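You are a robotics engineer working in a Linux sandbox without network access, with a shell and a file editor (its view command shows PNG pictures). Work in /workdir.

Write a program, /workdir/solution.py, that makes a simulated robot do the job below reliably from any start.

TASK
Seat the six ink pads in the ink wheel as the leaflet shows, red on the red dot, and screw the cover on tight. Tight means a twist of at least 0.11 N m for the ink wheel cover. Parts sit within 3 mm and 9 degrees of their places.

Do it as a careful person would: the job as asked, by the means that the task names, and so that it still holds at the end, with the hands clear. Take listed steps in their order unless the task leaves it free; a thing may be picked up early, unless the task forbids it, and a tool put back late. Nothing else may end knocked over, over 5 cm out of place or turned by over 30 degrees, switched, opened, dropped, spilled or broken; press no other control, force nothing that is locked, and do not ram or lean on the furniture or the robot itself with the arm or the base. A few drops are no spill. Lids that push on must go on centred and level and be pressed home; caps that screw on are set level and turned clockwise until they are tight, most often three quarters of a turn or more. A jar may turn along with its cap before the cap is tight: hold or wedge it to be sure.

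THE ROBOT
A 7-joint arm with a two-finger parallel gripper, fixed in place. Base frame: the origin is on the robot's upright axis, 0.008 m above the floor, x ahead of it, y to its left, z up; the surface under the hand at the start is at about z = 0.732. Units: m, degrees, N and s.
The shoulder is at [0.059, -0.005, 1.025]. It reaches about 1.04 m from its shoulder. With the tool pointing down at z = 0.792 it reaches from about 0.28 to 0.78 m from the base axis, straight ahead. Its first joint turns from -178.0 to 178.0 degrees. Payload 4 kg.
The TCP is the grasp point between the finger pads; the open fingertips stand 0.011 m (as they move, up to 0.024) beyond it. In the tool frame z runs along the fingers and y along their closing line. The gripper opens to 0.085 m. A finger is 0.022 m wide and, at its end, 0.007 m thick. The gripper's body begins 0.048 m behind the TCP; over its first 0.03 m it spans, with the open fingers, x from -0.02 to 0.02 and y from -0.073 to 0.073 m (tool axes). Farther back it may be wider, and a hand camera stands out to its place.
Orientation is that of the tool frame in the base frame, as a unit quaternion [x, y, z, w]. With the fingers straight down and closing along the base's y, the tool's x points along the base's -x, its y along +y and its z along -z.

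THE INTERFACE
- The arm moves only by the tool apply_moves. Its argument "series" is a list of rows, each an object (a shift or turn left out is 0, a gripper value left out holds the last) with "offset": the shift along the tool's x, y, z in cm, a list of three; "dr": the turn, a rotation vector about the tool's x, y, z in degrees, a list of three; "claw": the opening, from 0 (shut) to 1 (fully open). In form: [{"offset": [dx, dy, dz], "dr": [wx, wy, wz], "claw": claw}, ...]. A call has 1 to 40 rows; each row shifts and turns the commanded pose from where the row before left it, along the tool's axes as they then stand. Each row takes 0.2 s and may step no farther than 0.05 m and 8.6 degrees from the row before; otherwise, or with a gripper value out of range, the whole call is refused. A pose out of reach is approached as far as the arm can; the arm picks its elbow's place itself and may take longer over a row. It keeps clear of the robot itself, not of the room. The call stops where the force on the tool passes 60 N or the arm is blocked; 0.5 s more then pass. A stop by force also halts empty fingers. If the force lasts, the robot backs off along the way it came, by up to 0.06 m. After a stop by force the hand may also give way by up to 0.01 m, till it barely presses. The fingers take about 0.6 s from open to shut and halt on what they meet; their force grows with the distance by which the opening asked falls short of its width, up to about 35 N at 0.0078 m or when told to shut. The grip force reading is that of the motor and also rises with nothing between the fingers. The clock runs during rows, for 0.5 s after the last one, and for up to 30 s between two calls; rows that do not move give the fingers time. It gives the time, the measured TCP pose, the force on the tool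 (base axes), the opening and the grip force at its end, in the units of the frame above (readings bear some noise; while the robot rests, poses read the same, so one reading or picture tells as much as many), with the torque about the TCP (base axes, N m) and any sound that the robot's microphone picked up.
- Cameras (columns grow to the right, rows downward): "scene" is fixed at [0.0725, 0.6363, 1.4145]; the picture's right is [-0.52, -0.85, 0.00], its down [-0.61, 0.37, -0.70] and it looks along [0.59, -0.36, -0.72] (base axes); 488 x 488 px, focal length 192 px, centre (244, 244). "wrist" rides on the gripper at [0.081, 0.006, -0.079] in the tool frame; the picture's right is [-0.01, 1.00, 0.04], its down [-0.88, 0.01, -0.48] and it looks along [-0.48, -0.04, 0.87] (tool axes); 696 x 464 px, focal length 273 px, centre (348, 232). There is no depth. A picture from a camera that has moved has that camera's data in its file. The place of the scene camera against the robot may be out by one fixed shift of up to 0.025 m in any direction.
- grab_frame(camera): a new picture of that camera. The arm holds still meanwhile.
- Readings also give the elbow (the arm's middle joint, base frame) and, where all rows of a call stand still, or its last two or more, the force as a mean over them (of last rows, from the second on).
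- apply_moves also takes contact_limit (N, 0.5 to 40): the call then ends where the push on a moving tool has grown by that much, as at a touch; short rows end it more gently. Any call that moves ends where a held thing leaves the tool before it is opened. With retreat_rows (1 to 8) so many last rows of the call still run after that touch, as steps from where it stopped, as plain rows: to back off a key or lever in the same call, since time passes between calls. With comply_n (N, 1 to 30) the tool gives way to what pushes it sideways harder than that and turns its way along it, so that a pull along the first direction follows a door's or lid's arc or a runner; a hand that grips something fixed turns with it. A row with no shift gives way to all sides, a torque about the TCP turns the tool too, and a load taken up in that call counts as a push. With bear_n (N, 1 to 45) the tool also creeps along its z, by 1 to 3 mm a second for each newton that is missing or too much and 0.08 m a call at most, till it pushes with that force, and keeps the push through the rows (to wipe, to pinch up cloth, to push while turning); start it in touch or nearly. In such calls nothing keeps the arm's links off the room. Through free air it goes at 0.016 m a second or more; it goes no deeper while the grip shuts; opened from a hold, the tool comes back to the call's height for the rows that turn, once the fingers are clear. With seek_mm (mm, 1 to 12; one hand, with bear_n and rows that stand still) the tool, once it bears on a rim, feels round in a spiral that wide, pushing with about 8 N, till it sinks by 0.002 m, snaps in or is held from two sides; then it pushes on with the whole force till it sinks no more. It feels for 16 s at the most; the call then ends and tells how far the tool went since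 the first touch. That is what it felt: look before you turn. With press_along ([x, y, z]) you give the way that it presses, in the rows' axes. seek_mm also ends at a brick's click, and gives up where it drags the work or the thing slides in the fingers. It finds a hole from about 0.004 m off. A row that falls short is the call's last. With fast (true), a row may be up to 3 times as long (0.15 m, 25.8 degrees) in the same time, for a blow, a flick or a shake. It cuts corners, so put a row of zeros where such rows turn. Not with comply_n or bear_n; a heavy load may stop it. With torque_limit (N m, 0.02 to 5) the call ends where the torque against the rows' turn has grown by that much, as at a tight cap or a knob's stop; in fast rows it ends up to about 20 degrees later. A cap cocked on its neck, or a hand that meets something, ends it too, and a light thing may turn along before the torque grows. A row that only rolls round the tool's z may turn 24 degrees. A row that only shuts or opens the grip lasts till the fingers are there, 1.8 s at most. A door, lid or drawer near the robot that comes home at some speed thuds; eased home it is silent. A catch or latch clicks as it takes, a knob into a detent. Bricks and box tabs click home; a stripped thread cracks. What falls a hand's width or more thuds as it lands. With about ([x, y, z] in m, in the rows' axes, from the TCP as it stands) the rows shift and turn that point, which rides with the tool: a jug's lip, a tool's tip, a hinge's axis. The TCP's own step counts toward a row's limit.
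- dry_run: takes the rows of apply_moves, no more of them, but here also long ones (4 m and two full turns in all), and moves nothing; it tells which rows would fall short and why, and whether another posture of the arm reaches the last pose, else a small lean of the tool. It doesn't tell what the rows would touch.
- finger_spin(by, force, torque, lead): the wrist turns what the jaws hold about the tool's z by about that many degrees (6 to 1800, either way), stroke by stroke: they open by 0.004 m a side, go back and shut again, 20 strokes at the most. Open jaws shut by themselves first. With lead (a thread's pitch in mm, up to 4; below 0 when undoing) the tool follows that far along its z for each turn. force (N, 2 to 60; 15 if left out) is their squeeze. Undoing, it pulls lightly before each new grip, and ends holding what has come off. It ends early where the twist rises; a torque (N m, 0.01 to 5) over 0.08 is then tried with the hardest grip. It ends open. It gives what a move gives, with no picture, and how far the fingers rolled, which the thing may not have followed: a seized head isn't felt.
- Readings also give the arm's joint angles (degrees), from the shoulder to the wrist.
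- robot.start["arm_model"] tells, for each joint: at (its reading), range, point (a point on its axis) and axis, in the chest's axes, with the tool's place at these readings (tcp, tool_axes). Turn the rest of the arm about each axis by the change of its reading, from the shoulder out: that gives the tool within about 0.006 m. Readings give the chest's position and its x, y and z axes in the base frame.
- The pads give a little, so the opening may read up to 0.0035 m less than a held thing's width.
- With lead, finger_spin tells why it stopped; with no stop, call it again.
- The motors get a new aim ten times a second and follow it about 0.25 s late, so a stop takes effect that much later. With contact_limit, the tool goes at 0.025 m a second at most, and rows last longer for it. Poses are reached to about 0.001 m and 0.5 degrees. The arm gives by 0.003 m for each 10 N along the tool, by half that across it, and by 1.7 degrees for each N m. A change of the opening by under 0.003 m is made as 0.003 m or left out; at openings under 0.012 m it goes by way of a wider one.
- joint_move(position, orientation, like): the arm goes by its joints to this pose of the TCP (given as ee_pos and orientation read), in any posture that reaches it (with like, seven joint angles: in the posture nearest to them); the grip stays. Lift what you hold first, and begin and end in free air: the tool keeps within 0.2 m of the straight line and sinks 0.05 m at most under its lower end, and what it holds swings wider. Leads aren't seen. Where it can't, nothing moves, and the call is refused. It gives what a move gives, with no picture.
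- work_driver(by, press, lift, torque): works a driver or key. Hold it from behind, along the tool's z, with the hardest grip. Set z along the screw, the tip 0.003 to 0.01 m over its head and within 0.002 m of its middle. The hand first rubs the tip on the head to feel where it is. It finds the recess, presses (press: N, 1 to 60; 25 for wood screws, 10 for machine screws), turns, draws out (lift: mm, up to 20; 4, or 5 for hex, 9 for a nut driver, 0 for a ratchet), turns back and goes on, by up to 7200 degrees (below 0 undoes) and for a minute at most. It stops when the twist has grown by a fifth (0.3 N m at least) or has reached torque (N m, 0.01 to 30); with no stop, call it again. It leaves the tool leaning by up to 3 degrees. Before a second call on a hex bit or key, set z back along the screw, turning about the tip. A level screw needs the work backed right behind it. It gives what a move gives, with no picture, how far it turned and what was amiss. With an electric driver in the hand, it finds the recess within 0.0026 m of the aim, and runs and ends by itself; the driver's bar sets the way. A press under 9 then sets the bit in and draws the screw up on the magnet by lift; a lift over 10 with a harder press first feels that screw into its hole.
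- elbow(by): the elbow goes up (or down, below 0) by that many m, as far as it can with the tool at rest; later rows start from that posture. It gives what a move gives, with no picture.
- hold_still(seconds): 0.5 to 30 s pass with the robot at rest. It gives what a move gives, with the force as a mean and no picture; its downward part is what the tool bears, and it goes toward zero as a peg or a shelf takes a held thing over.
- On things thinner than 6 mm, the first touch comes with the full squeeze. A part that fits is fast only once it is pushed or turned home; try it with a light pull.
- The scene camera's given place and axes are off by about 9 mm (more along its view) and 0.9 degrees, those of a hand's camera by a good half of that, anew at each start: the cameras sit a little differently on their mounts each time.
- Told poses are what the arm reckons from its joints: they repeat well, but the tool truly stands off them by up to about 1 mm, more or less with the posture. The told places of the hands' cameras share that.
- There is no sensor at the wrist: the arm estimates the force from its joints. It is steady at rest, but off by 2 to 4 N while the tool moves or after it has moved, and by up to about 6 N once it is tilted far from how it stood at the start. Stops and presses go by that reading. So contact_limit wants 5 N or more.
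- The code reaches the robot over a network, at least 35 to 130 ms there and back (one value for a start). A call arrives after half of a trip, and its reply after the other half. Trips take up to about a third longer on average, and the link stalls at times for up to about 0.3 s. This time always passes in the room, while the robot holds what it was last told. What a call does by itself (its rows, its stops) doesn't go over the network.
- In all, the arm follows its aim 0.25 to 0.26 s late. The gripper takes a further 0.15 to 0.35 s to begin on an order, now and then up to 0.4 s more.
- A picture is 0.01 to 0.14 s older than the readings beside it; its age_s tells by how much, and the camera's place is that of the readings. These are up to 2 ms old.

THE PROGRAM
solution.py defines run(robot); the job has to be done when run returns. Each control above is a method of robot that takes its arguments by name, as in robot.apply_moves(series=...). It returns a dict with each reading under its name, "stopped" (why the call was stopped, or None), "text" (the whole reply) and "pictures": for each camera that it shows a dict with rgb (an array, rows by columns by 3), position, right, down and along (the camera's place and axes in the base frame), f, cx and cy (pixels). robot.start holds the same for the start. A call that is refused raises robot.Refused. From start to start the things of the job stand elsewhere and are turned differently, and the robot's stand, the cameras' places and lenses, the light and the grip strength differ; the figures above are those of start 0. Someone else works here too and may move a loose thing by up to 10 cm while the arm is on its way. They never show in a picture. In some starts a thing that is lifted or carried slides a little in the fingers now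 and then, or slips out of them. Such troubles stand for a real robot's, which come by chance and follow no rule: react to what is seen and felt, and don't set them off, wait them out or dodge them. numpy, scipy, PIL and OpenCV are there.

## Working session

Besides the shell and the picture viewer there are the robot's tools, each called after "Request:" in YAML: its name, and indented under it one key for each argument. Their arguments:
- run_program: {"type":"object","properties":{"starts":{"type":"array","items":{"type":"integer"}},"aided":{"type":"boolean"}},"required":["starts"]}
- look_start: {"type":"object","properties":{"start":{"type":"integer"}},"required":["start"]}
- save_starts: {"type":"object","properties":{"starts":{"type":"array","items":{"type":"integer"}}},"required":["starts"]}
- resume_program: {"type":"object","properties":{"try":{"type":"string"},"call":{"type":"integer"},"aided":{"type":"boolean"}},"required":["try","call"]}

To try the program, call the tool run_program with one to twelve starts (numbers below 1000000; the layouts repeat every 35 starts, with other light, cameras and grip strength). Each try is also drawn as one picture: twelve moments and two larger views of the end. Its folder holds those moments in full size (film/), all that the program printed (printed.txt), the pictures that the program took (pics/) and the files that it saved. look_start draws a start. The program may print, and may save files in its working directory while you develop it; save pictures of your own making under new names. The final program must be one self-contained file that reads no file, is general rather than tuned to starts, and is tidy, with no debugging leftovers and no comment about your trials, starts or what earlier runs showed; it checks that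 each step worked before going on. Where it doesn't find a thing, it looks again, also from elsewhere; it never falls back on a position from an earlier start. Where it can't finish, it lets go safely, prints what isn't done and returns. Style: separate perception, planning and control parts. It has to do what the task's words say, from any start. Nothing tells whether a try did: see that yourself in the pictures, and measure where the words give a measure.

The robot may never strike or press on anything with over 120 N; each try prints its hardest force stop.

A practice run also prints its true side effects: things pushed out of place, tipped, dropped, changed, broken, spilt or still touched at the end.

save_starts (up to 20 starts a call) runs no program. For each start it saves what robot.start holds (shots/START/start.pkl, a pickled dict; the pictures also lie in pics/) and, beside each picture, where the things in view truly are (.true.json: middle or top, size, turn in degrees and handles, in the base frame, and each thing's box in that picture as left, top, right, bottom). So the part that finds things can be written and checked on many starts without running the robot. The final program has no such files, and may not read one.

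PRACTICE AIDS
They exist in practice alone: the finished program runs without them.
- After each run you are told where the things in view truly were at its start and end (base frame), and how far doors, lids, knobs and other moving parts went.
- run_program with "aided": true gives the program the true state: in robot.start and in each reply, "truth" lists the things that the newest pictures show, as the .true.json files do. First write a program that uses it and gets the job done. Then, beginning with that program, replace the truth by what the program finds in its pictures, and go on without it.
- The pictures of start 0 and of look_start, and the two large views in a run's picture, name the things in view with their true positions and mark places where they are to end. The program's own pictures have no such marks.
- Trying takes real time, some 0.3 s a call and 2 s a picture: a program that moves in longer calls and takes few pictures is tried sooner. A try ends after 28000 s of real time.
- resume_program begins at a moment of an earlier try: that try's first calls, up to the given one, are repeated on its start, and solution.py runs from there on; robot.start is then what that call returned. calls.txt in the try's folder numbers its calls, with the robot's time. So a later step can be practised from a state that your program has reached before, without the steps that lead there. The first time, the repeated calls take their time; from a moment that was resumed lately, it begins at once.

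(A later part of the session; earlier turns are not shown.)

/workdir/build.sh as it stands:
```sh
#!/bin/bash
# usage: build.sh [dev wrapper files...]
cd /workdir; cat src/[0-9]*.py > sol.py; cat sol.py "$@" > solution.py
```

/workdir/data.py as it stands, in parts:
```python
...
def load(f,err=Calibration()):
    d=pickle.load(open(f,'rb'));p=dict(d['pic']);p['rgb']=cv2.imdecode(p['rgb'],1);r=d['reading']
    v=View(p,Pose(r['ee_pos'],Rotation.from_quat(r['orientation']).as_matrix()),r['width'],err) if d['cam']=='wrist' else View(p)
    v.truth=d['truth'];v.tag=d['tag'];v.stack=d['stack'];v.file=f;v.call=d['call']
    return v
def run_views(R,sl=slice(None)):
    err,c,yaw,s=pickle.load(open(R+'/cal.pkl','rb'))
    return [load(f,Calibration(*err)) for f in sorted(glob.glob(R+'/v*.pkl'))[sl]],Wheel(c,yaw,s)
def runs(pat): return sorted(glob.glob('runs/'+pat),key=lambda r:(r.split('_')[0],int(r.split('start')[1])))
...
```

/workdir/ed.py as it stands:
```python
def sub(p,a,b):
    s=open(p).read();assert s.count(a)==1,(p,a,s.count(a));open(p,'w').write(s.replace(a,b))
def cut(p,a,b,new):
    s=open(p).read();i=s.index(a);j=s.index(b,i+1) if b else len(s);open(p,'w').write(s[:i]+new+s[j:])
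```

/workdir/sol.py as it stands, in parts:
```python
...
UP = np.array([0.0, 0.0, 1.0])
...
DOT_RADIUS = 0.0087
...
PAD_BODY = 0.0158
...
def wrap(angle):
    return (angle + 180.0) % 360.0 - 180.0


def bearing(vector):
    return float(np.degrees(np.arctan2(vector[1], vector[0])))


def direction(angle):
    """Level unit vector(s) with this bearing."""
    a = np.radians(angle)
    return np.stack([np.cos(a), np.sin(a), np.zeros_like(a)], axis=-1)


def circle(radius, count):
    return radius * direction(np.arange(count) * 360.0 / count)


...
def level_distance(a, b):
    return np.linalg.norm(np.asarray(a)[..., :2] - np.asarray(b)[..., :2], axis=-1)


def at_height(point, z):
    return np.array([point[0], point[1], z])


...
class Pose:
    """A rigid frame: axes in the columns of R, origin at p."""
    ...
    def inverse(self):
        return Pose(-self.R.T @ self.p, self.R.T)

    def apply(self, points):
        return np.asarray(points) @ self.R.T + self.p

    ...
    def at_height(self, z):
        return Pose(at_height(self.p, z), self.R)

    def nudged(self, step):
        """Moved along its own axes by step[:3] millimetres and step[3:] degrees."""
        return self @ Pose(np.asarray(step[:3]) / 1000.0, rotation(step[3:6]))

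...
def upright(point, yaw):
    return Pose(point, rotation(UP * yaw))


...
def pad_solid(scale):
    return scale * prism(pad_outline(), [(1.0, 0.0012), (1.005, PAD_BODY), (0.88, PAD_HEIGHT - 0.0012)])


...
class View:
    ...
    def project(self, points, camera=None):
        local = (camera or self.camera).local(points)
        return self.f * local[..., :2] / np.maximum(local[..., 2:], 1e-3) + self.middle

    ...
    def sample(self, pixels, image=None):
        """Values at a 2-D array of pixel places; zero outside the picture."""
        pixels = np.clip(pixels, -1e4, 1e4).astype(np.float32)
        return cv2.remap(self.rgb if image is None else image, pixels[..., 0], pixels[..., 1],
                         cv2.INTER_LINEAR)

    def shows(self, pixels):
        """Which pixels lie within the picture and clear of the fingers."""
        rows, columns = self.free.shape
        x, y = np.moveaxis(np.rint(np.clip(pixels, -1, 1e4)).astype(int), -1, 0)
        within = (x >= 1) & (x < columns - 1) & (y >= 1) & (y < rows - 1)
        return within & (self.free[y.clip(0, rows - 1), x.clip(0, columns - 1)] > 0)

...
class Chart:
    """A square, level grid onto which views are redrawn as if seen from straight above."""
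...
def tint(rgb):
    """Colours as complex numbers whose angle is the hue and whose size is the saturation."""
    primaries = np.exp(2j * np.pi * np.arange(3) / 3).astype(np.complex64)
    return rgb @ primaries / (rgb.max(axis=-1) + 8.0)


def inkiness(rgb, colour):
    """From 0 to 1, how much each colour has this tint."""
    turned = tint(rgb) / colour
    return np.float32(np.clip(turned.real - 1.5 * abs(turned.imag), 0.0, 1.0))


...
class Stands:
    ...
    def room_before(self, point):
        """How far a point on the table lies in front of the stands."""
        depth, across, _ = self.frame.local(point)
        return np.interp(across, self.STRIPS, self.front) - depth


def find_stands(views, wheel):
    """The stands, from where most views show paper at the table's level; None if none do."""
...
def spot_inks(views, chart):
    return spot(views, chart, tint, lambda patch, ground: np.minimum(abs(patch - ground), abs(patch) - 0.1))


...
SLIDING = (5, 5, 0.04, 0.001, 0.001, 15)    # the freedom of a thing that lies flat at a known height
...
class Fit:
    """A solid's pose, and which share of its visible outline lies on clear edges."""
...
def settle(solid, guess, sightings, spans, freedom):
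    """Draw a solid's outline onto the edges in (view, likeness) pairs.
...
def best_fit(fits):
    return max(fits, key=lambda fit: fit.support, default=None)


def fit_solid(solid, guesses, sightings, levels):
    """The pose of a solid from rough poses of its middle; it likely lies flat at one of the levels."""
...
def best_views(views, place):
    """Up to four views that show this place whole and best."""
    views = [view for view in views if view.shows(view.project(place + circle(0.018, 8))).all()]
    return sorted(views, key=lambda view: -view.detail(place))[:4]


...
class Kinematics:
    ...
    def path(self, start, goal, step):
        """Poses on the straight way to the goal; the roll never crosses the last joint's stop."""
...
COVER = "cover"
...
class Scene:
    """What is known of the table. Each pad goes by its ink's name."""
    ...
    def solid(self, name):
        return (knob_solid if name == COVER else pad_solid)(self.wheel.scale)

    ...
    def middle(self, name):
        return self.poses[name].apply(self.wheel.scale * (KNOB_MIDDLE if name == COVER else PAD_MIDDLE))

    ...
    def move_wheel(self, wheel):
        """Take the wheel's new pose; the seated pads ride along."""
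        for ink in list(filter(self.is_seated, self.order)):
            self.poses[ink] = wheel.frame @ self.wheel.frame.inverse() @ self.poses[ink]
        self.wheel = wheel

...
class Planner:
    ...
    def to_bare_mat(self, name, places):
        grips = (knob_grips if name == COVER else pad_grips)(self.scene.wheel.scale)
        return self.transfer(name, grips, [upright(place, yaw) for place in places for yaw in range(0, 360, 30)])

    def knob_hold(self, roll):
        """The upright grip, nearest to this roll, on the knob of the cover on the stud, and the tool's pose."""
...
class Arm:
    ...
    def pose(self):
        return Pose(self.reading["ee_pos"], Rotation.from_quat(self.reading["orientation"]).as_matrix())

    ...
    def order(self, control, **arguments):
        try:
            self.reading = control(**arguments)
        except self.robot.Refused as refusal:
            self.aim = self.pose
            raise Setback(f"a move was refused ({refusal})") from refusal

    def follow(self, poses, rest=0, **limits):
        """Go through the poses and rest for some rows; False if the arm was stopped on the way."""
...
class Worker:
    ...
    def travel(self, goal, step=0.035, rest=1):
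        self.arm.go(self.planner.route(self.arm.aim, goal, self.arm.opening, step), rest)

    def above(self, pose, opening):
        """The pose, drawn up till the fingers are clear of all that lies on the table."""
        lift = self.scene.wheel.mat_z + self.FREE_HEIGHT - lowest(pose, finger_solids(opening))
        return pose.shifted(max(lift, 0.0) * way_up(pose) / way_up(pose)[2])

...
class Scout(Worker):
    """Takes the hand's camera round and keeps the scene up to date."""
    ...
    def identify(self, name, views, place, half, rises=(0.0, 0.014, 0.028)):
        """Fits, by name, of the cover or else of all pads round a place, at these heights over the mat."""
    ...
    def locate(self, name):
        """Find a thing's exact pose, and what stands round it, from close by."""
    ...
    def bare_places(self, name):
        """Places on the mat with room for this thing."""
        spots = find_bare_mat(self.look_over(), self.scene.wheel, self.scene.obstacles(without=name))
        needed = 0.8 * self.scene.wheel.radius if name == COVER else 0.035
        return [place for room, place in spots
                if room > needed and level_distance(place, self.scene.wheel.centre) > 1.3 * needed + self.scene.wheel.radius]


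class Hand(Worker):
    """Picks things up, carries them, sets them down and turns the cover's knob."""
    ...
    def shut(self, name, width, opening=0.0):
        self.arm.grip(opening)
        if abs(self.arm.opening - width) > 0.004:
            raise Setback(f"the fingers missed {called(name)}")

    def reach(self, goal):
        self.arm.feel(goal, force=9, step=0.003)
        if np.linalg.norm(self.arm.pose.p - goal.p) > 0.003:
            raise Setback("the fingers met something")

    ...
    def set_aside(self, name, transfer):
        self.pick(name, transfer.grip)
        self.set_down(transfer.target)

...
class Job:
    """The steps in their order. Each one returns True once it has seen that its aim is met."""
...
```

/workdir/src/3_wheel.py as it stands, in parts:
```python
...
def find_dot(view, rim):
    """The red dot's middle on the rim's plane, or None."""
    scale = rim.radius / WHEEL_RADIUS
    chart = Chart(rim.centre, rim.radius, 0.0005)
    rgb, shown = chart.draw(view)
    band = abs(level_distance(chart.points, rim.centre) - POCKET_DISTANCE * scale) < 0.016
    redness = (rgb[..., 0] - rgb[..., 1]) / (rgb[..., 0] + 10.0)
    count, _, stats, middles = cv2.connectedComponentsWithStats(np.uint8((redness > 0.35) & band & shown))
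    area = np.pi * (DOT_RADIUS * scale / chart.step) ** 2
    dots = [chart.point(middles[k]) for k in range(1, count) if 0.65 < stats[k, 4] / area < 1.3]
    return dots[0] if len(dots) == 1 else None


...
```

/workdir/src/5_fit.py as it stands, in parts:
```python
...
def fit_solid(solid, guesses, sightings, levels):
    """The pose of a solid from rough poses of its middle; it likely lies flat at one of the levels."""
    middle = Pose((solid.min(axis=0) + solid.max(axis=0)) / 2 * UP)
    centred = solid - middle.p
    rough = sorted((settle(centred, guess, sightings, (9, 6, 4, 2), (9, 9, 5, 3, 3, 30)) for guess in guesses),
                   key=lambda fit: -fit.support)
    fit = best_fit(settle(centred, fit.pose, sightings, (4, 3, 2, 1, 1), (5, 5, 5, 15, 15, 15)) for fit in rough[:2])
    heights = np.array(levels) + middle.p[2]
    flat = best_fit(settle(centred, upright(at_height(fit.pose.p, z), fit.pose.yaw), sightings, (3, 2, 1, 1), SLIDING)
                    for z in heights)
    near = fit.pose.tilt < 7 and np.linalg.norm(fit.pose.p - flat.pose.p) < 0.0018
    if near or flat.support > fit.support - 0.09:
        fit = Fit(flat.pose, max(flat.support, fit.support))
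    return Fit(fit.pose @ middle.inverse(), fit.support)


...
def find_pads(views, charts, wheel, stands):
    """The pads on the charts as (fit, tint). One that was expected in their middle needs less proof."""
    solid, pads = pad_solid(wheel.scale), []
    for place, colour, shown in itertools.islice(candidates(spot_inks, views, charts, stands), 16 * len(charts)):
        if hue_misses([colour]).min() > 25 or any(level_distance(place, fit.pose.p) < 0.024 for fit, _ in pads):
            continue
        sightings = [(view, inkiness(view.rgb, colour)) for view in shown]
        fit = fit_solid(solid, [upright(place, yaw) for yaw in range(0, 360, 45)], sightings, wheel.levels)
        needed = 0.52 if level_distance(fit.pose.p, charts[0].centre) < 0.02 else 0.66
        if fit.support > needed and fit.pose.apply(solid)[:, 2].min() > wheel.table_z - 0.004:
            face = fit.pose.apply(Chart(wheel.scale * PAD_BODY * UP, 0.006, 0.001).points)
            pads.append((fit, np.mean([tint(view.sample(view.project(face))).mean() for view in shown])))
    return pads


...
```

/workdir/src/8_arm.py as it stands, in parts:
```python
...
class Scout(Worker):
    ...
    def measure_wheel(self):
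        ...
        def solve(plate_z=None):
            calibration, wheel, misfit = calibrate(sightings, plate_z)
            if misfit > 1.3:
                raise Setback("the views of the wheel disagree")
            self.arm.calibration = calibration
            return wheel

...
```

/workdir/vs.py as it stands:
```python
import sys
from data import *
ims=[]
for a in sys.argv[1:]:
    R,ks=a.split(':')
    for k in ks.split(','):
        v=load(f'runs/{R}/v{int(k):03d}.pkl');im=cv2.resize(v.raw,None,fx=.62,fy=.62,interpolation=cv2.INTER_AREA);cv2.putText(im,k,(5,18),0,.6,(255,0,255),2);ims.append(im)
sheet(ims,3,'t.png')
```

View /workdir/t.png

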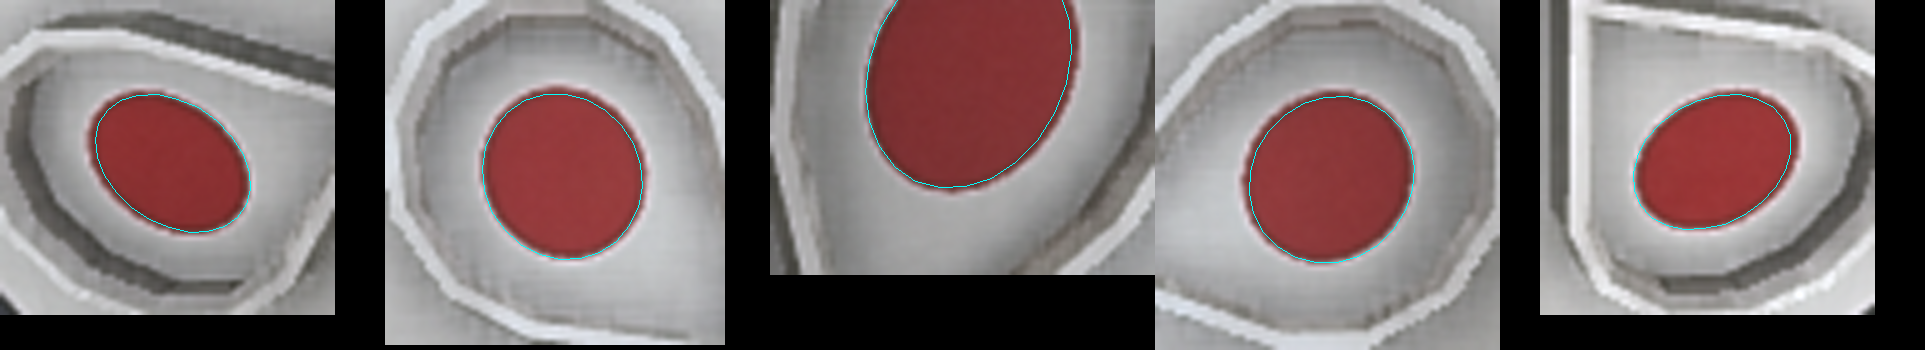

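```bash
cd /workdir && cat > t.py <<'E'
from ed import *
sub('src/3_wheel.py','''    return dots[0] if len(dots) == 1 else None''','''    whole = len(dots) == 1 and view.shows(view.project(dots[0] + circle(1.1 * DOT_RADIUS * scale, 16))).all()
    return dots[0] if whole else None''')
sub('src/3_wheel.py','''"""The red dot's middle on the rim's plane, or None."""''','''"""The red dot's middle on the rim's plane; None unless the view shows all of it."""''')
sub('src/8_arm.py','if misfit > 1.3:','if misfit > 1.6:')
E
python t.py; ./build.sh; grep -B3 -A4 SEARCH runs/016_start1/log.txt | cut -c1-150; echo; grep -B2 -A4 SEARCH runs/016_start18/log.txt | cut -c1-150;  grep -B5 -A10 "not held" runs/016_start19/log.txt | cut -c1-150; python vs.py 016_start1:31,32,33,55,56,57 016_start18:48,49,50
```

```text
84 v30  lower gap 0.5 [ 0.2 -0.  -0.5  0.3  0.1 -0.1] [-1.2, -0.9, 1.8]
87 v31  rim (array([-0.2,  0. ]), -0.2)
87 v31  there orange 0.89 [-0.3  0.5 -0.  -0.  -0.  -1. ]
111 v42 SEARCH yellow
118 v45  there yellow 0.93 [-0.2  0.  -0.  -0.   0.  -0.5]
118 v45 locate yellow [468.8 114.   -6.5] tilt 0 ERR [-0.1 -0.2 -0.1] yaw -0 true tilt 0
118 v45  plan yellow 0.0 head -15 pitch 0 cost 0.0 roll 119->7
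122 v46  there yellow 0.89 [-0.5 -0.1 -0.   0.   0.  -3. ]
--
154 v55  lower gap 0.3 [-0.2  0.5 -0.3  0.1 -0.2  0.2] [-0.1, -0.1, 3.4]
157 v56  rim (array([ 0.2, -0.3]), 0.0)
157 v56  there blue 0.94 [-0.3  0.5 -0.  -0.  -0.  -0.1]
178 v65 SEARCH green
202 v76 SEARCH green
209 v79  there green 0.65 [ 0.  -0.2 -0.   0.  -0.  -0.6]
209 v79 locate green [800.4 -82.   -6.5] tilt 0 ERR [ 0.9  0.1 -0.1] yaw 2 true tilt 0
209 v79  plan green 0.5 head -15 pitch 10 cost 0.5 roll 3->-120
213 v80  there green 0.66 [-0.4  0.3 -0.   0.  -0.   0.6]

141 v47  rim (array([-0.6,  0.3]), 0.0)
141 v47  there purple 0.88 [-0.7 -0.2 -0.  -0.  -0.   0.7]
166 v58 SEARCH blue
173 v61  there blue 0.96 [ 0.1  0.  -0.   0.   0.   0.4]
173 v61 locate blue [461.  -47.7  -6.5] tilt 0 ERR [-0.6 -0.   0.5] yaw -1 true tilt 0
173 v61  plan blue 0.0 head 15 pitch 0 cost 0.0 roll 75->-83
177 v62  there blue 0.92 [-0.1 -0.1 -0.  -0.   0.   0.2]
148 v63  there orange 0.89 [ 0.3 -0.2  0.   0.   0.  -0.3]
148 v63 locate orange [729.1  34.8  -1.7] tilt 19 ERR [ 0.  -0.9  0.1] yaw 2 true tilt 19
148 v63  plan orange 1.5 head -165 pitch 30 cost 1.5 roll -126->-57
152 v64  there orange 0.95 [ 0.9  0.2 -0.  -0.  -0.   1.8]
155 v65   held 0.26 [ 0.6 -0.   0.1  0.  -0.  13.1] w 29.7
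155 v65 >> Trying again to seat the orange pad: the orange pad is not held as it should be.
165 v68  there orange 0.93 [-0.1  0.   0.  -0.  -0.   0.3]
165 v68 locate orange [729.5  33.9  -2.1] tilt 16 ERR [-0.1 -0.8 -0.3] yaw 3 true tilt 19
165 v68  plan orange 1.5 head 165 pitch 15 cost 0.8 roll -151->-88
169 v69  there orange 0.86 [-0.4  0.4  0.  -0.   0.   0.1]
172 v70   held 0.59 [-0.8 -0.1 -0.  -0.1 -0.7  0.4] w 30.0
175 v71   held 0.65 [ 0.4  0.1  0.4 -0.1 -1.9  0.2] w 30.0
175 v71  rim (array([ 0.3, -0.2]), 0.0)
178 v71  lower gap 1.2 [-1.2 -0.1 -1.   0.3 -0.1 -0. ] [-1.3, -0.2, 4.0]
181 v72  rim (array([ 0.1, -0.3]), 0.0)
181 v72  there orange 0.76 [-0.9  0.5 -0.   0.  -0.   1. ]
```

View /workdir/t.png

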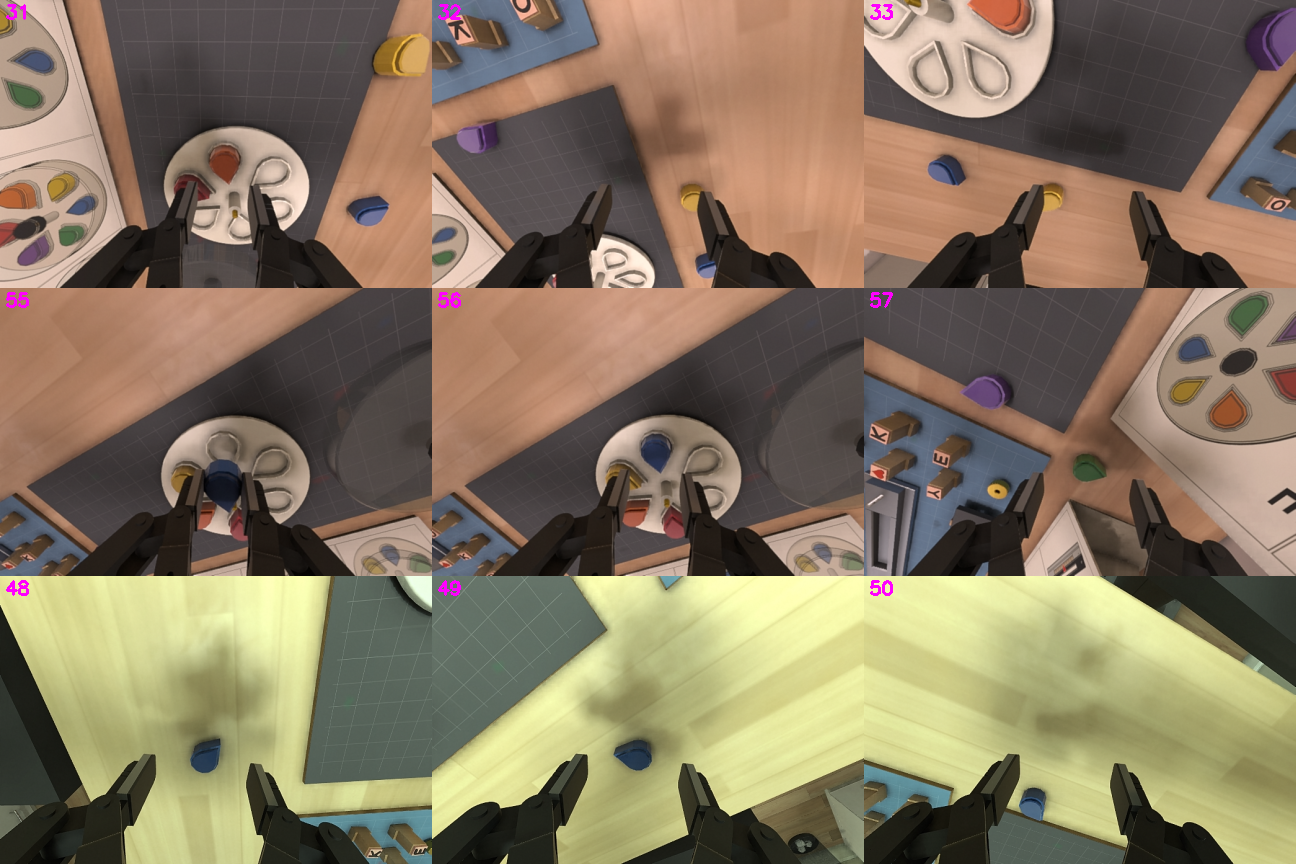

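```bash
cd /workdir && cat > t.py <<'E'
from data import *
for R,sl,place,ink in (('runs/016_start1',slice(57,60),(.803,-.082,.75),'green'),('runs/016_start1',slice(66,69),(.803,-.082,.75),'green'),('runs/016_start18',slice(48,51),(.461,-.047,.76),'blue')):
    V,w=run_views(R,sl);order,tints=pickle.load(open(R+'/stock.pkl','rb'));place=np.array(place)
    st=find_stands(run_views(R,slice(3,18))[0],w);solid=pad_solid(w.scale)
    print(R,'room',st.room_before(place),'tint',abs(tints[ink]),np.angle(tints[ink],deg=True),{k:(round(abs(t),2),int(np.angle(t,deg=True))) for k,t in tints.items()})
    for rise in (0,.014):
        ch=Chart(at_height(place,w.mat_z+.009+rise),.15,.002)
        for s in spot_inks(V,ch):
            if level_distance(s[1],place)>.03: continue
            sh=best_views(V,s[1]);S=[(v,inkiness(v.rgb,s[2])) for v in sh]
            f=fit_solid(solid,[upright(s[1],y) for y in range(0,360,45)],S,w.levels) if S else None
            face = f.pose.apply(Chart(w.scale * PAD_BODY * UP, 0.006, 0.001).points);c=np.mean([tint(view.sample(view.project(face))).mean() for view in sh])
            print('  ',s[0],s[1],abs(s[2]),np.angle(s[2],deg=True),len(sh),f and (f.support,f.pose.p,f.pose.tilt),abs(c),np.angle(c,deg=True))
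E
python t.py
```

```text
runs/016_start1 room 0.8262945718430423 tint 0.24016169 135.96454 {'red': (np.float32(0.54), -7), 'orange': (np.float32(0.53), 14), 'yellow': (np.float32(0.52), 45), 'green': (np.float32(0.24), 135), 'blue': (np.float32(0.47), -135), 'purple': (np.float32(0.39), -100)}
   0.22305941581726074 [ 0.805 -0.082  0.756] 0.32304317987572234 130.67195790829257 3 (np.float64(0.6426276622706959), array([ 0.8  , -0.082,  0.741]), 4.959598041076672e-07) 0.3139069 130.8092
   0.16403982043266296 [ 0.805 -0.086  0.77 ] 0.2330595178007383 116.75023058590294 3 (np.float64(0.4043330203189886), array([ 0.804, -0.082,  0.741]), 7.723181926574712e-08) 0.31731588 130.8039
runs/016_start1 room 0.8262945718430423 tint 0.24016169 135.96454 {'red': (np.float32(0.54), -7), 'orange': (np.float32(0.53), 14), 'yellow': (np.float32(0.52), 45), 'green': (np.float32(0.24), 135), 'blue': (np.float32(0.47), -135), 'purple': (np.float32(0.39), -100)}
   0.22170856595039368 [ 0.805 -0.082  0.756] 0.32168442688093263 130.89495044797988 3 (np.float64(0.6200551643036071), array([ 0.801, -0.082,  0.741]), 2.9439154323098077e-07) 0.31234878 131.01974
   0.1625230461359024 [ 0.803 -0.086  0.77 ] 0.2341754374360721 118.69104611151445 3 (np.float64(0.4613874244172497), array([ 0.801, -0.082,  0.741]), 1.0178558948112922e-07) 0.31283915 131.0397
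runs/016_start18 room 1.1402983117042456 tint 0.48614022 -136.5802 {'red': (np.float32(0.55), -4), 'orange': (np.float32(0.54), 16), 'yellow': (np.float32(0.59), 48), 'green': (np.float32(0.26), 132), 'blue': (np.float32(0.49), -136), 'purple': (np.float32(0.36), -99)}
```

```bash
cd /workdir && grep stock runs/016_start1/log.txt; cat > t.py <<'E'
from data import *
R='runs/016_start1'
class A: kinematics=None
O,w=run_views(R,slice(3,18));order,tints=pickle.load(open(R+'/stock.pkl','rb'))
sc=Scene(wheel=w,stands=find_stands(O,w),order=order,tints=tints);s=Scout(A,sc)
for sl,place,half in ((slice(3,18),w.centre,.55),(slice(57,60),(.803,-.082,.75),.15),(slice(60,66),w.centre,.6),(slice(66,69),(.803,-.082,.75),.15),(slice(77,80),(.803,-.082,.75),.15)):
    F=s.identify('green',run_views(R,sl)[0],np.array(place),half)
    print({k:(round(f.support,2),f.pose.p,round(f.pose.tilt)) for k,f in F.items()})
V=run_views(R,slice(57,60))[0]
for dx in np.arange(-.006,.007,.003):
  for dy in (-.003,0,.003):
    F=s.identify('green',V,np.array((.8+dx,-.082+dy,.75)),.15);print('%.2f'%F['green'].support if 'green' in F else None,end=' ')
print([ (round(sc.stands.room_before(np.array((.804,y,.75))),3)) for y in np.arange(-.1,-.06,.003)])
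E
python t.py
```

```text
41 v17 stock ('red', 'orange', 'yellow', 'blue', 'green', 'purple') [-7, 14, 45, 135, -135, -100]
{'blue': (np.float64(0.83), array([0.48 , 0.252, 0.741]), 0), 'green': (np.float64(0.85), array([ 0.8  , -0.083,  0.741]), 0), 'yellow': (np.float64(0.92), array([0.509, 0.074, 0.746]), 8), 'red': (np.float64(0.94), array([0.634, 0.05 , 0.747]), 0), 'purple': (np.float64(0.94), array([ 0.679, -0.038,  0.747]), 0), 'orange': (np.float64(0.97), array([ 0.63 , -0.02 ,  0.747]), 0)}
{'green': (np.float64(0.64), array([ 0.8  , -0.082,  0.741]), 0), 'purple': (np.float64(0.82), array([ 0.679, -0.038,  0.747]), 0)}
{'orange': (np.float64(0.84), array([0.657, 0.167, 0.761]), 6), 'green': (np.float64(0.87), array([ 0.8  , -0.083,  0.741]), 0), 'yellow': (np.float64(0.89), array([0.602, 0.184, 0.759]), 0), 'blue': (np.float64(0.9), array([0.592, 0.239, 0.759]), 0), 'red': (np.float64(0.92), array([0.698, 0.203, 0.759]), 0), 'purple': (np.float64(0.92), array([ 0.679, -0.038,  0.747]), 0)}
{'green': (np.float64(0.62), array([ 0.801, -0.082,  0.741]), 0), 'purple': (np.float64(0.83), array([ 0.679, -0.038,  0.747]), 0)}
{'green': (np.float64(0.63), array([ 0.8  , -0.082,  0.741]), 0), 'purple': (np.float64(0.82), array([ 0.678, -0.038,  0.747]), 0)}
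0.56 0.64 0.56 0.64 0.64 0.64 0.56 0.64 0.56 0.64 0.64 0.64 0.56 0.64 0.56 [np.float64(0.824), np.float64(0.824), np.float64(0.825), np.float64(0.825), np.float64(0.825), np.float64(0.825), np.float64(0.825), np.float64(0.825), np.float64(0.826), np.float64(0.826), np.float64(0.826), np.float64(0.826), np.float64(0.826), np.float64(0.826)]
```

```bash
cd /workdir && cat > t.py <<'E'
from data import *
import sol
R='runs/016_start1'
class A: kinematics=None
O,w=run_views(R,slice(3,18));order,tints=pickle.load(open(R+'/stock.pkl','rb'))
sc=Scene(wheel=w,stands=find_stands(O,w),order=order,tints=tints);s=Scout(A,sc)
sc.poses['green']=s.identify('green',O,w.centre,.55,(0.,))['green'].pose
f0=sol.fit_solid
def f(solid,g,S,l):
    r=f0(solid,g,S,l)
    if level_distance(g[0].p,sc.middle('green'))<.03: print('   ',g[0].p,r.support,r.pose.p,r.pose.tilt,r.pose.yaw)
    return r
sol.fit_solid=f
for sl in (slice(57,60),slice(66,69),slice(77,80)):
    F=s.identify('green',run_views(R,sl)[0],sc.middle('green'),.15);print(F.keys())
E
python t.py; sed -n '158,165p' runs/016_start1/moves.txt | cut -c1-120
```

```text
    [ 0.806 -0.08   0.756] 0.32137844597625415 [ 0.803 -0.081  0.741] 1.0513855742981305e-07 18.902311739859083
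    [ 0.804 -0.086  0.77 ] 0.4122144274072156 [ 0.804 -0.082  0.741] 7.034121069999461e-08 -3.8920070682587062
dict_keys(['purple'])
    [ 0.806 -0.082  0.756] 0.34553279500676726 [ 0.802 -0.082  0.741] 1.1706276398920467e-07 16.14028976515609
    [ 0.804 -0.086  0.77 ] 0.3988140836843173 [ 0.804 -0.082  0.741] 9.817628051776455e-08 -3.0060770765714957
dict_keys(['purple'])
    [ 0.806 -0.082  0.756] 0.6240792381832645 [ 0.8   -0.082  0.741] 3.6015578403077294e-07 -168.21772396961558
dict_keys(['green', 'purple'])
158 apply_ {'series': 1} t 267.4 [0.5928, 0.2397, 0.841] F [0.4, 0.3, 1.3] Tz -0.06 w 0.0656 q [-2, 63, -62, 70, 54, 77,
159 elbow {'by': 0.3} t 270.0 [0.5928, 0.24, 0.8412] F [0.1, 0.4, 1.8] Tz 0.0 w 0.0656 q [18, 49, -11, 71, 9, 61, 116] o
160 apply_ {'series': 12} t 273.0 [0.7842, -0.0496, 0.8354] F [1.4, -0.5, 1.7] Tz -0.06 w 0.0656 q [-4, 71, -3, 22, 3, 8
161 PIC 57 look<look_from<look_closely<locate<g<seat_pad<persist<fill_wheel<persist<set_cover_on<persist<close_wheel<per
162 apply_ {'series': 22} t 278.1 [0.8203, -0.0836, 0.8418] F [0.7, 0.1, 0.9] Tz 0.08 w 0.0656 q [-3, 69, 19, 27, -18, 7
163 PIC 58 look<look_from<look_closely<locate<g<seat_pad<persist<fill_wheel<persist<set_cover_on<persist<close_wheel<per
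164 apply_ {'series': 22} t 283.1 [0.7772, -0.1103, 0.8364] F [-0.5, 0.2, -0.1] Tz 0.11 w 0.0656 q [-2, 71, 38, 24, -36,
165 PIC 59 look<look_from<look_closely<locate<g<seat_pad<persist<fill_wheel<persist<set_cover_on<persist<close_wheel<per
```

```bash
cd /workdir && cat locset.py; cat > t1.py <<'E'
from data import *
import sol,time,sys
from multiprocessing import Pool
def fs(solid, guesses, sightings, levels, keep):
    middle = Pose((solid.min(axis=0) + solid.max(axis=0)) / 2 * UP)
    centred = solid - middle.p
    rough = sorted((settle(centred, guess, sightings, (9, 6, 4, 2), (9, 9, 5, 3, 3, 30)) for guess in guesses), key=lambda fit: -fit.support)
    fit = best_fit(settle(centred, fit.pose, sightings, (4, 3, 2, 1, 1), (5, 5, 5, 15, 15, 15)) for fit in rough[:keep])
    heights = np.array(levels) + middle.p[2]
    flat = best_fit(settle(centred, upright(at_height(fit.pose.p, z), fit.pose.yaw), sightings, (3, 2, 1, 1), SLIDING) for z in heights)
    near = fit.pose.tilt < 7 and np.linalg.norm(fit.pose.p - flat.pose.p) < 0.0018
    if near or flat.support > fit.support - 0.09:
        fit = Fit(flat.pose, max(flat.support, fit.support))
    return Fit(fit.pose @ middle.inverse(), fit.support)
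def work(R):
    V,w=run_views(R);order,tints=pickle.load(open(R+'/stock.pkl','rb'));solid=pad_solid(w.scale);out=[];rng=np.random.default_rng(0)
    for k in range(3,len(V)):
        if V[k].tag in ('green','orange') and V[k].stack.startswith('look<pick') and 'look_closely' in V[k-1].stack and os.path.exists(R+'/held%03d.pkl'%(k+1)):
            G=V[k-3:k];p0,R0,_,_=pickle.load(open(R+'/held%03d.pkl'%(k+1),'rb'));P=Pose(p0,R0)
            if P.p[2]>w.mat_z-.001: continue
            for j in range(6):
                ch=Chart(at_height(P.p+rng.uniform(-.002,.002,3),w.mat_z+.009),.06,.002)
                sp=[s for s in spot_inks(G,ch) if level_distance(s[1],P.p)<.02]
                if not sp: out.append((R,k,V[k].tag,None));continue
                _,place,c=sp[0];S=[(v,inkiness(v.rgb,c)) for v in best_views(G,place)]
                a=fs(solid,[upright(place,y) for y in range(0,360,45)],S,w.levels,2)
                b=fs(solid,[upright(place,y) for y in range(0,360,30)],S,w.levels,4)
                c_=fs(solid,[upright(place+.003*direction(y),y) for y in range(0,360,45)],S,w.levels,2)
                d=fs(solid,[upright(place+.003*direction(y),y) for y in range(0,360,30)],S,w.levels,3)
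                out.append((R,k,V[k].tag,[(f.support if abs(wrap(f.pose.yaw-P.yaw))<8 else -f.support) for f in (a,b,c_,d)]))
    return out
if __name__=='__main__':
    cv2.setNumThreads(1)
    O=sum(Pool(2).map(work,runs('01[3-6]*')),[])
    for key,g in itertools.groupby(O,key=lambda o:o[:3]):
        g=[o[3] for o in g];print(key[0][5:],key[1:],sum(x is None for x in g),np.min([x for x in g if x],axis=0))
E
time OMP_NUM_THREADS=1 python t1.py
```

```text
from data import *
import re
def groups(pat,key='locate'):
    for R in runs(pat):
        try: order,tints=pickle.load(open(R+'/stock.pkl','rb'))
        except Exception: continue
        M=[l.split() for l in open(R+'/moves.txt') if ' PIC ' in l]
        ov=[int(m[2]) for m in M if len(m)>3 and ('take_stock' in m[3] or 'sight_wheel' in m[3])]
        V,w=run_views(R,slice(ov[0],ov[-1]+1));st=find_stands(V,w);del V
        ks=[int(m[2]) for m in M if len(m)>3 and 'look_closely<'+key in m[3]]
        for k in ks[::3]:
            V,_=run_views(R,slice(k,k+3))
            yield R,k,V,Scene(wheel=w,stands=st,order=order,tints=tints)
014_start2 (28, 'orange') 0 [0.844 0.844 0.843 0.844]
014_start9 (28, 'orange') 0 [0.865 0.865 0.865 0.866]
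014_start13 (43, 'orange') 0 [0.885 0.885 0.885 0.885]
015_start1 (60, 'green') 0 [-0.397  0.634  0.634  0.634]
015_start4 (64, 'green') 0 [0.768 0.768 0.764 0.764]
015_start11 (56, 'green') 0 [0.67  0.67  0.67  0.675]
015_start14 (28, 'orange') 0 [0.826 0.828 0.826 0.826]
015_start15 (28, 'orange') 0 [0.87  0.871 0.871 0.871]
016_start1 (80, 'green') 0 [0.621 0.624 0.623 0.624]
016_start17 (31, 'orange') 0 [0.865 0.866 0.865 0.866]
016_start18 (29, 'orange') 0 [0.904 0.905 0.905 0.905]
016_start18 (69, 'green') 0 [0.841 0.843 0.84  0.841]
016_start19 (64, 'orange') 0 [0.907 0.907 0.907 0.907]
016_start19 (69, 'orange') 0 [0.888 0.888 0.888 0.888]
016_start22 (33, 'orange') 0 [0.833 0.834 0.834 0.834]
016_start23 (50, 'green') 0 [0.752 0.754 0.753 0.755]
016_start25 (64, 'green') 0 [0.813 0.813 0.813 0.813]
016_start26 (28, 'orange') 0 [0.856 0.856 0.856 0.856]
real	0m41.640s
user	1m11.586s
sys	0m3.578s
```

```bash
cd /workdir && cat > t.py <<'E'
from ed import *
sub('src/5_fit.py','''        fit = fit_solid(solid, [upright(place, yaw) for yaw in range(0, 360, 45)], sightings, wheel.levels)
''','''        guesses = [upright(place + 0.003 * direction(yaw), yaw) for yaw in range(0, 360, 30)]
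        fit = fit_solid(solid, guesses, sightings, wheel.levels)
''')
sub('src/5_fit.py','rough[:2])','rough[:3])')
E
python t.py
cat > dev/faults.py <<'E'
def _faults():
    done=set()
    def once(k):
        if k in done: return False
        done.add(k);print('FAULT',k);return True
    sp=Job.seat_pad
    def seat_pad(s,ink):
        sc=s.scene;i=sc.order.index(ink);w=sc.wheel
        if i==0 and once('A'): sc.move_wheel(replace(w,centre=w.centre+.07*direction(bearing(w.centre)+120),yaw=w.yaw+40))
        if i==4 and once('B'): sc.move_wheel(replace(w,centre=w.centre+.05*direction(bearing(w.centre)-140),yaw=w.yaw-75))
        if i==2 and once('C'):
            s.scout.locate(ink);s.hand.set_aside(ink,s.planner.to_bare_mat(ink,s.scout.bare_places(ink)));return False
        return sp(s,ink)
    Job.seat_pad=seat_pad
    sd=Hand.screw_down
    def screw_down(s):
        if once('E'):
            grip,start=s.planner.knob_hold(90);s.travel(s.above(start,grip.opening));s.arm.grip(grip.opening);s.reach(start)
            s.shut(COVER,grip.width,grip.width-.003)
            s.arm.follow([start.nudged((0,0,2+1.25*a/360,0,0,a)) for a in np.linspace(0,200,40)]);s.arm.grip(grip.opening)
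            return False
        return sd(s)
    Hand.screw_down=screw_down
_faults()
E
./build.sh dev/rec.py dev/faults.py dev/trace.py
```

```text
(no output)
```

Request:
run_program:
  starts: [28,29,30,31]
  aided: true

```text
start 28: the program ran to its end; ended at 178 s after 105 calls; force stops 0; side effects: none; picture: runs/017_start28/film.png
truly, at the start (base frame, m): ink wheel base middle [0.257, -0.552, 0.769], turned -174.0 degrees; petal ink pad middle [0.111, -0.548, 0.758], turned -88.0 degrees; petal ink pad middle [0.083, -0.688, 0.756], turned -132.0 degrees; petal ink pad middle [0.226, -0.429, 0.751], turned -61.0 degrees; petal ink pad middle [-0.002, -0.661, 0.751], turned 5.0 degrees; petal ink pad middle [0.055, -0.573, 0.758], turned 35.0 degrees; petal ink pad middle [0.004, -0.453, 0.751], turned 170.0 degrees; ink wheel cover middle [0.446, -0.585, 0.771], turned 106.0 degrees; project board middle [0.272, -0.563, 0.745], turned 178.0 degrees; letter o block middle [-0.062, -0.465, 0.764], turned -178.0 degrees; letter k block middle [-0.063, -0.521, 0.764], turned 171.0 degrees; letter e block middle [-0.065, -0.577, 0.764], turned -180.0 degrees; letter t block middle [-0.113, -0.464, 0.764], turned -173.0 degrees; heart block middle [-0.115, -0.52, 0.764], turned 175.0 degrees; letter y block middle [-0.116, -0.576, 0.764], turned -176.0 degrees; thumb nut middle [-0.104, -0.635, 0.754], turned -2.0 degrees
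truly, at the end (base frame, m): ink wheel base middle [0.257, -0.552, 0.769], turned -174.0 degrees; petal ink pad middle [0.111, -0.548, 0.758], turned -88.0 degrees; petal ink pad middle [0.083, -0.688, 0.756], turned -132.0 degrees; petal ink pad middle [0.226, -0.429, 0.751], turned -61.0 degrees; petal ink pad middle [-0.002, -0.661, 0.751], turned 5.0 degrees; petal ink pad middle [0.055, -0.573, 0.758], turned 35.0 degrees; petal ink pad middle [0.004, -0.453, 0.751], turned 170.0 degrees; ink wheel cover middle [0.446, -0.585, 0.771], turned 106.0 degrees; letter o block middle [-0.062, -0.465, 0.764], turned -178.0 degrees; letter t block middle [-0.113, -0.464, 0.764], turned -173.0 degrees; letter k block middle [-0.063, -0.521, 0.764], turned 171.0 degrees; heart block middle [-0.115, -0.52, 0.764], turned 175.0 degrees; letter e block middle [-0.065, -0.577, 0.764], turned -180.0 degrees; letter y block middle [-0.116, -0.576, 0.764], turned -176.0 degrees; thumb nut middle [-0.104, -0.635, 0.754], turned -2.0 degrees; project board middle [0.272, -0.563, 0.745], turned 178.0 degrees
Stopped: not all parts were found. Not done: seating the red pad, seating the orange pad, seating the yellow pad, seating the green pad, seating the blue pad, seating the purple pad, screwing the cover on tight.

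start 29: the program ran to its end; ended at 947 s after 497 calls; force stops 0; side effects: none; picture: runs/017_start29/film.png
truly, at the start (base frame, m): ink wheel base middle [0.681, 0.229, 0.778], turned -84.0 degrees; petal ink pad middle [0.646, 0.003, 0.766], turned -39.0 degrees; petal ink pad middle [0.76, 0.103, 0.766], turned -85.0 degrees; petal ink pad middle [0.536, 0.098, 0.763], turned 20.0 degrees; petal ink pad middle [0.502, 0.004, 0.759], turned -117.0 degrees; petal ink pad middle [0.777, 0.022, 0.766], turned 31.0 degrees; petal ink pad middle [0.656, 0.094, 0.766], turned -89.0 degrees; ink wheel cover middle [0.706, 0.467, 0.779], turned 109.0 degrees; project board middle [0.666, 0.243, 0.753], turned -89.0 degrees; letter o block middle [0.582, -0.096, 0.771], turned -85.0 degrees; letter k block middle [0.637, -0.096, 0.771], turned -96.0 degrees; letter t block middle [0.583, -0.147, 0.771], turned -80.0 degrees
truly, at the end (base frame, m): ink wheel base middle [0.68, 0.229, 0.778], turned -84.0 degrees; petal ink pad middle [0.73, 0.233, 0.778], turned -84.0 degrees; petal ink pad middle [0.71, 0.188, 0.778], turned -144.0 degrees; petal ink pad middle [0.66, 0.183, 0.778], turned 156.0 degrees; petal ink pad middle [0.631, 0.224, 0.778], turned 96.0 degrees; petal ink pad middle [0.652, 0.269, 0.778], turned 36.0 degrees; petal ink pad middle [0.701, 0.274, 0.778], turned -24.0 degrees; ink wheel cover middle [0.68, 0.229, 0.792], turned 31.0 degrees; project board middle [0.666, 0.243, 0.753], turned -89.0 degrees; ink wheel leaflet middle [0.931, 0.139, 0.879], turned -93.0 degrees; letter k block middle [0.637, -0.096, 0.771], turned -96.0 degrees; letter e block middle [0.693, -0.095, 0.771], turned -87.0 degrees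; letter o block middle [0.582, -0.096, 0.771], turned -85.0 degrees; thumb nut middle [0.752, -0.131, 0.761], turned 91.0 degrees; heart block middle [0.638, -0.146, 0.771], turned -92.0 degrees; letter y block middle [0.694, -0.146, 0.771], turned -83.0 degrees
FAULT A
Trying again to seat the red pad: the wheel was not seen in its place.
FAULT C
FAULT B
Trying again to seat the green pad: the wheel was not seen in its place.
FAULT E
Done: clockwise from the red dot sit red, orange, yellow, blue, green, purple, and the cover is tight.

start 30: the program ran to its end; ended at 761 s after 416 calls; force stops 0; side effects: none; picture: runs/017_start30/film.png
truly, at the start (base frame, m): ink wheel base middle [0.587, 0.183, 0.773], turned -91.0 degrees; petal ink pad middle [0.583, 0.034, 0.762], turned 155.0 degrees; petal ink pad middle [0.479, 0.169, 0.762], turned -179.0 degrees; petal ink pad middle [0.478, -0.116, 0.762], turned 146.0 degrees; petal ink pad middle [0.724, 0.098, 0.76], turned -103.0 degrees; petal ink pad middle [0.652, 0.007, 0.762], turned -135.0 degrees; petal ink pad middle [0.729, -0.02, 0.758], turned -13.0 degrees; ink wheel cover middle [0.578, 0.368, 0.774], turned 86.0 degrees; letter o block middle [0.494, -0.141, 0.768], turned -86.0 degrees; project board middle [0.59, 0.182, 0.749], turned -90.0 degrees; letter k block middle [0.553, -0.141, 0.768], turned -97.0 degrees; letter e block middle [0.613, -0.142, 0.768], turned -88.0 degrees; letter t block middle [0.494, -0.195, 0.768], turned -81.0 degrees; heart block middle [0.553, -0.195, 0.768], turned -93.0 degrees; letter y block middle [0.612, -0.196, 0.768], turned -84.0 degrees; thumb nut middle [0.674, -0.181, 0.758], turned 90.0 degrees
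truly, at the end (base frame, m): ink wheel base middle [0.587, 0.182, 0.773], turned -91.0 degrees; petal ink pad middle [0.634, 0.182, 0.773], turned -90.0 degrees; petal ink pad middle [0.611, 0.142, 0.773], turned -150.0 degrees; petal ink pad middle [0.563, 0.141, 0.773], turned 150.0 degrees; petal ink pad middle [0.54, 0.183, 0.773], turned 90.0 degrees; petal ink pad middle [0.564, 0.224, 0.773], turned 29.0 degrees; petal ink pad middle [0.611, 0.223, 0.773], turned -31.0 degrees; ink wheel cover middle [0.588, 0.182, 0.79], turned -130.0 degrees; project board middle [0.59, 0.182, 0.749], turned -90.0 degrees; ink wheel leaflet middle [0.884, 0.128, 0.875], turned -94.0 degrees; letter e block middle [0.613, -0.142, 0.768], turned -88.0 degrees; letter k block middle [0.553, -0.141, 0.768], turned -97.0 degrees; letter o block middle [0.494, -0.141, 0.768], turned -86.0 degrees; thumb nut middle [0.674, -0.181, 0.758], turned 90.0 degrees; letter y block middle [0.612, -0.196, 0.768], turned -84.0 degrees; heart block middle [0.553, -0.195, 0.768], turned -93.0 degrees
FAULT A
Trying again to seat the red pad: the wheel was not seen in its place.
FAULT C
FAULT B
Trying again to seat the blue pad: the blue pad is not where it was.
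Trying again to seat the blue pad: the wheel was not seen in its place.
FAULT E
Trying again to screw the cover on tight: the arm fell short.
Trying again to set the cover on: the arm fell short.
Trying again to set the cover on: the arm fell short.
Trying again to set the cover on: the arm fell short.
Trying again to set the cover on: the arm fell short.
Trying again to set the cover on: the arm fell short.
Trying again to set the cover on: the arm fell short.
Trying again to set the cover on: the arm fell short.
Trying again to set the cover on: the arm fell short.
Stopped: could not set the cover on. Not done: screwing the cover on tight.

start 31: the program ran to its end; ended at 1348 s after 760 calls; force stops 0; side effects: none; picture: runs/017_start31/film.png
truly, at the start (base frame, m): ink wheel base middle [0.645, 0.207, 0.77], turned -79.0 degrees; petal ink pad middle [0.773, 0.14, 0.757], turned 94.0 degrees; petal ink pad middle [0.771, 0.061, 0.755], turned 105.0 degrees; petal ink pad middle [0.399, 0.165, 0.75], turned 80.0 degrees; petal ink pad middle [0.632, 0.007, 0.757], turned 46.0 degrees; petal ink pad middle [0.621, 0.06, 0.757], turned 78.0 degrees; petal ink pad middle [0.482, -0.006, 0.753], turned 99.0 degrees; ink wheel cover middle [0.719, 0.403, 0.771], turned -27.0 degrees; letter t block middle [0.522, -0.141, 0.761], turned -87.0 degrees; heart block middle [0.579, -0.147, 0.761], turned -99.0 degrees; letter o block middle [0.527, -0.088, 0.761], turned -92.0 degrees; letter k block middle [0.585, -0.094, 0.761], turned -103.0 degrees; letter y block middle [0.637, -0.153, 0.761], turned -90.0 degrees; type holder middle [0.551, -0.325, 0.763], turned -96.0 degrees; letter e block middle [0.643, -0.1, 0.761], turned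 -94.0 degrees; project board middle [0.594, -0.329, 0.742], turned -96.0 degrees
truly, at the end (base frame, m): ink wheel base middle [0.646, 0.207, 0.77], turned -79.0 degrees; petal ink pad middle [0.699, 0.217, 0.77], turned -77.0 degrees; petal ink pad middle [0.68, 0.167, 0.77], turned -139.0 degrees; petal ink pad middle [0.628, 0.158, 0.77], turned 161.0 degrees; petal ink pad middle [0.593, 0.198, 0.77], turned 101.0 degrees; petal ink pad middle [0.664, 0.258, 0.77], turned -20.0 degrees; petal ink pad middle [0.487, -0.001, 0.754], turned 97.0 degrees; ink wheel cover middle [0.719, 0.403, 0.771], turned -27.0 degrees; letter o block middle [0.527, -0.088, 0.761], turned -92.0 degrees; letter k block middle [0.585, -0.094, 0.761], turned -103.0 degrees; letter t block middle [0.522, -0.141, 0.761], turned -87.0 degrees; heart block middle [0.579, -0.147, 0.761], turned -99.0 degrees; letter e block middle [0.643, -0.1, 0.761], turned -94.0 degrees; letter y block middle [0.637, -0.153, 0.761], turned -90.0 degrees; project board middle [0.654, 0.228, 0.742], turned -96.0 degrees; type holder middle [0.551, -0.325, 0.763], turned -96.0 degrees
FAULT A
Trying again to seat the red pad: the wheel was not seen in its place.
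FAULT C
FAULT B
Trying again to seat the green pad: the green pad is not where it was.
Trying again to seat the blue pad: the blue pad does not go in.
Trying again to seat the blue pad: the blue pad does not go in.
Trying again to seat the blue pad: the blue pad does not go in.
Trying again to seat the blue pad: the blue pad does not go in.
Trying again to seat the blue pad: the blue pad does not go in.
Trying again to seat the blue pad: the blue pad does not go in.
Trying again to seat the blue pad: the blue pad does not go in.
Trying again to seat the blue pad: the blue pad does not go in.
Trying again to seat the blue pad: the blue pad does not go in.
Trying again to seat the blue pad: the blue pad does not go in.
Stopped: could not seat the blue pad. Not done: seating the blue pad, screwing the cover on tight.
```

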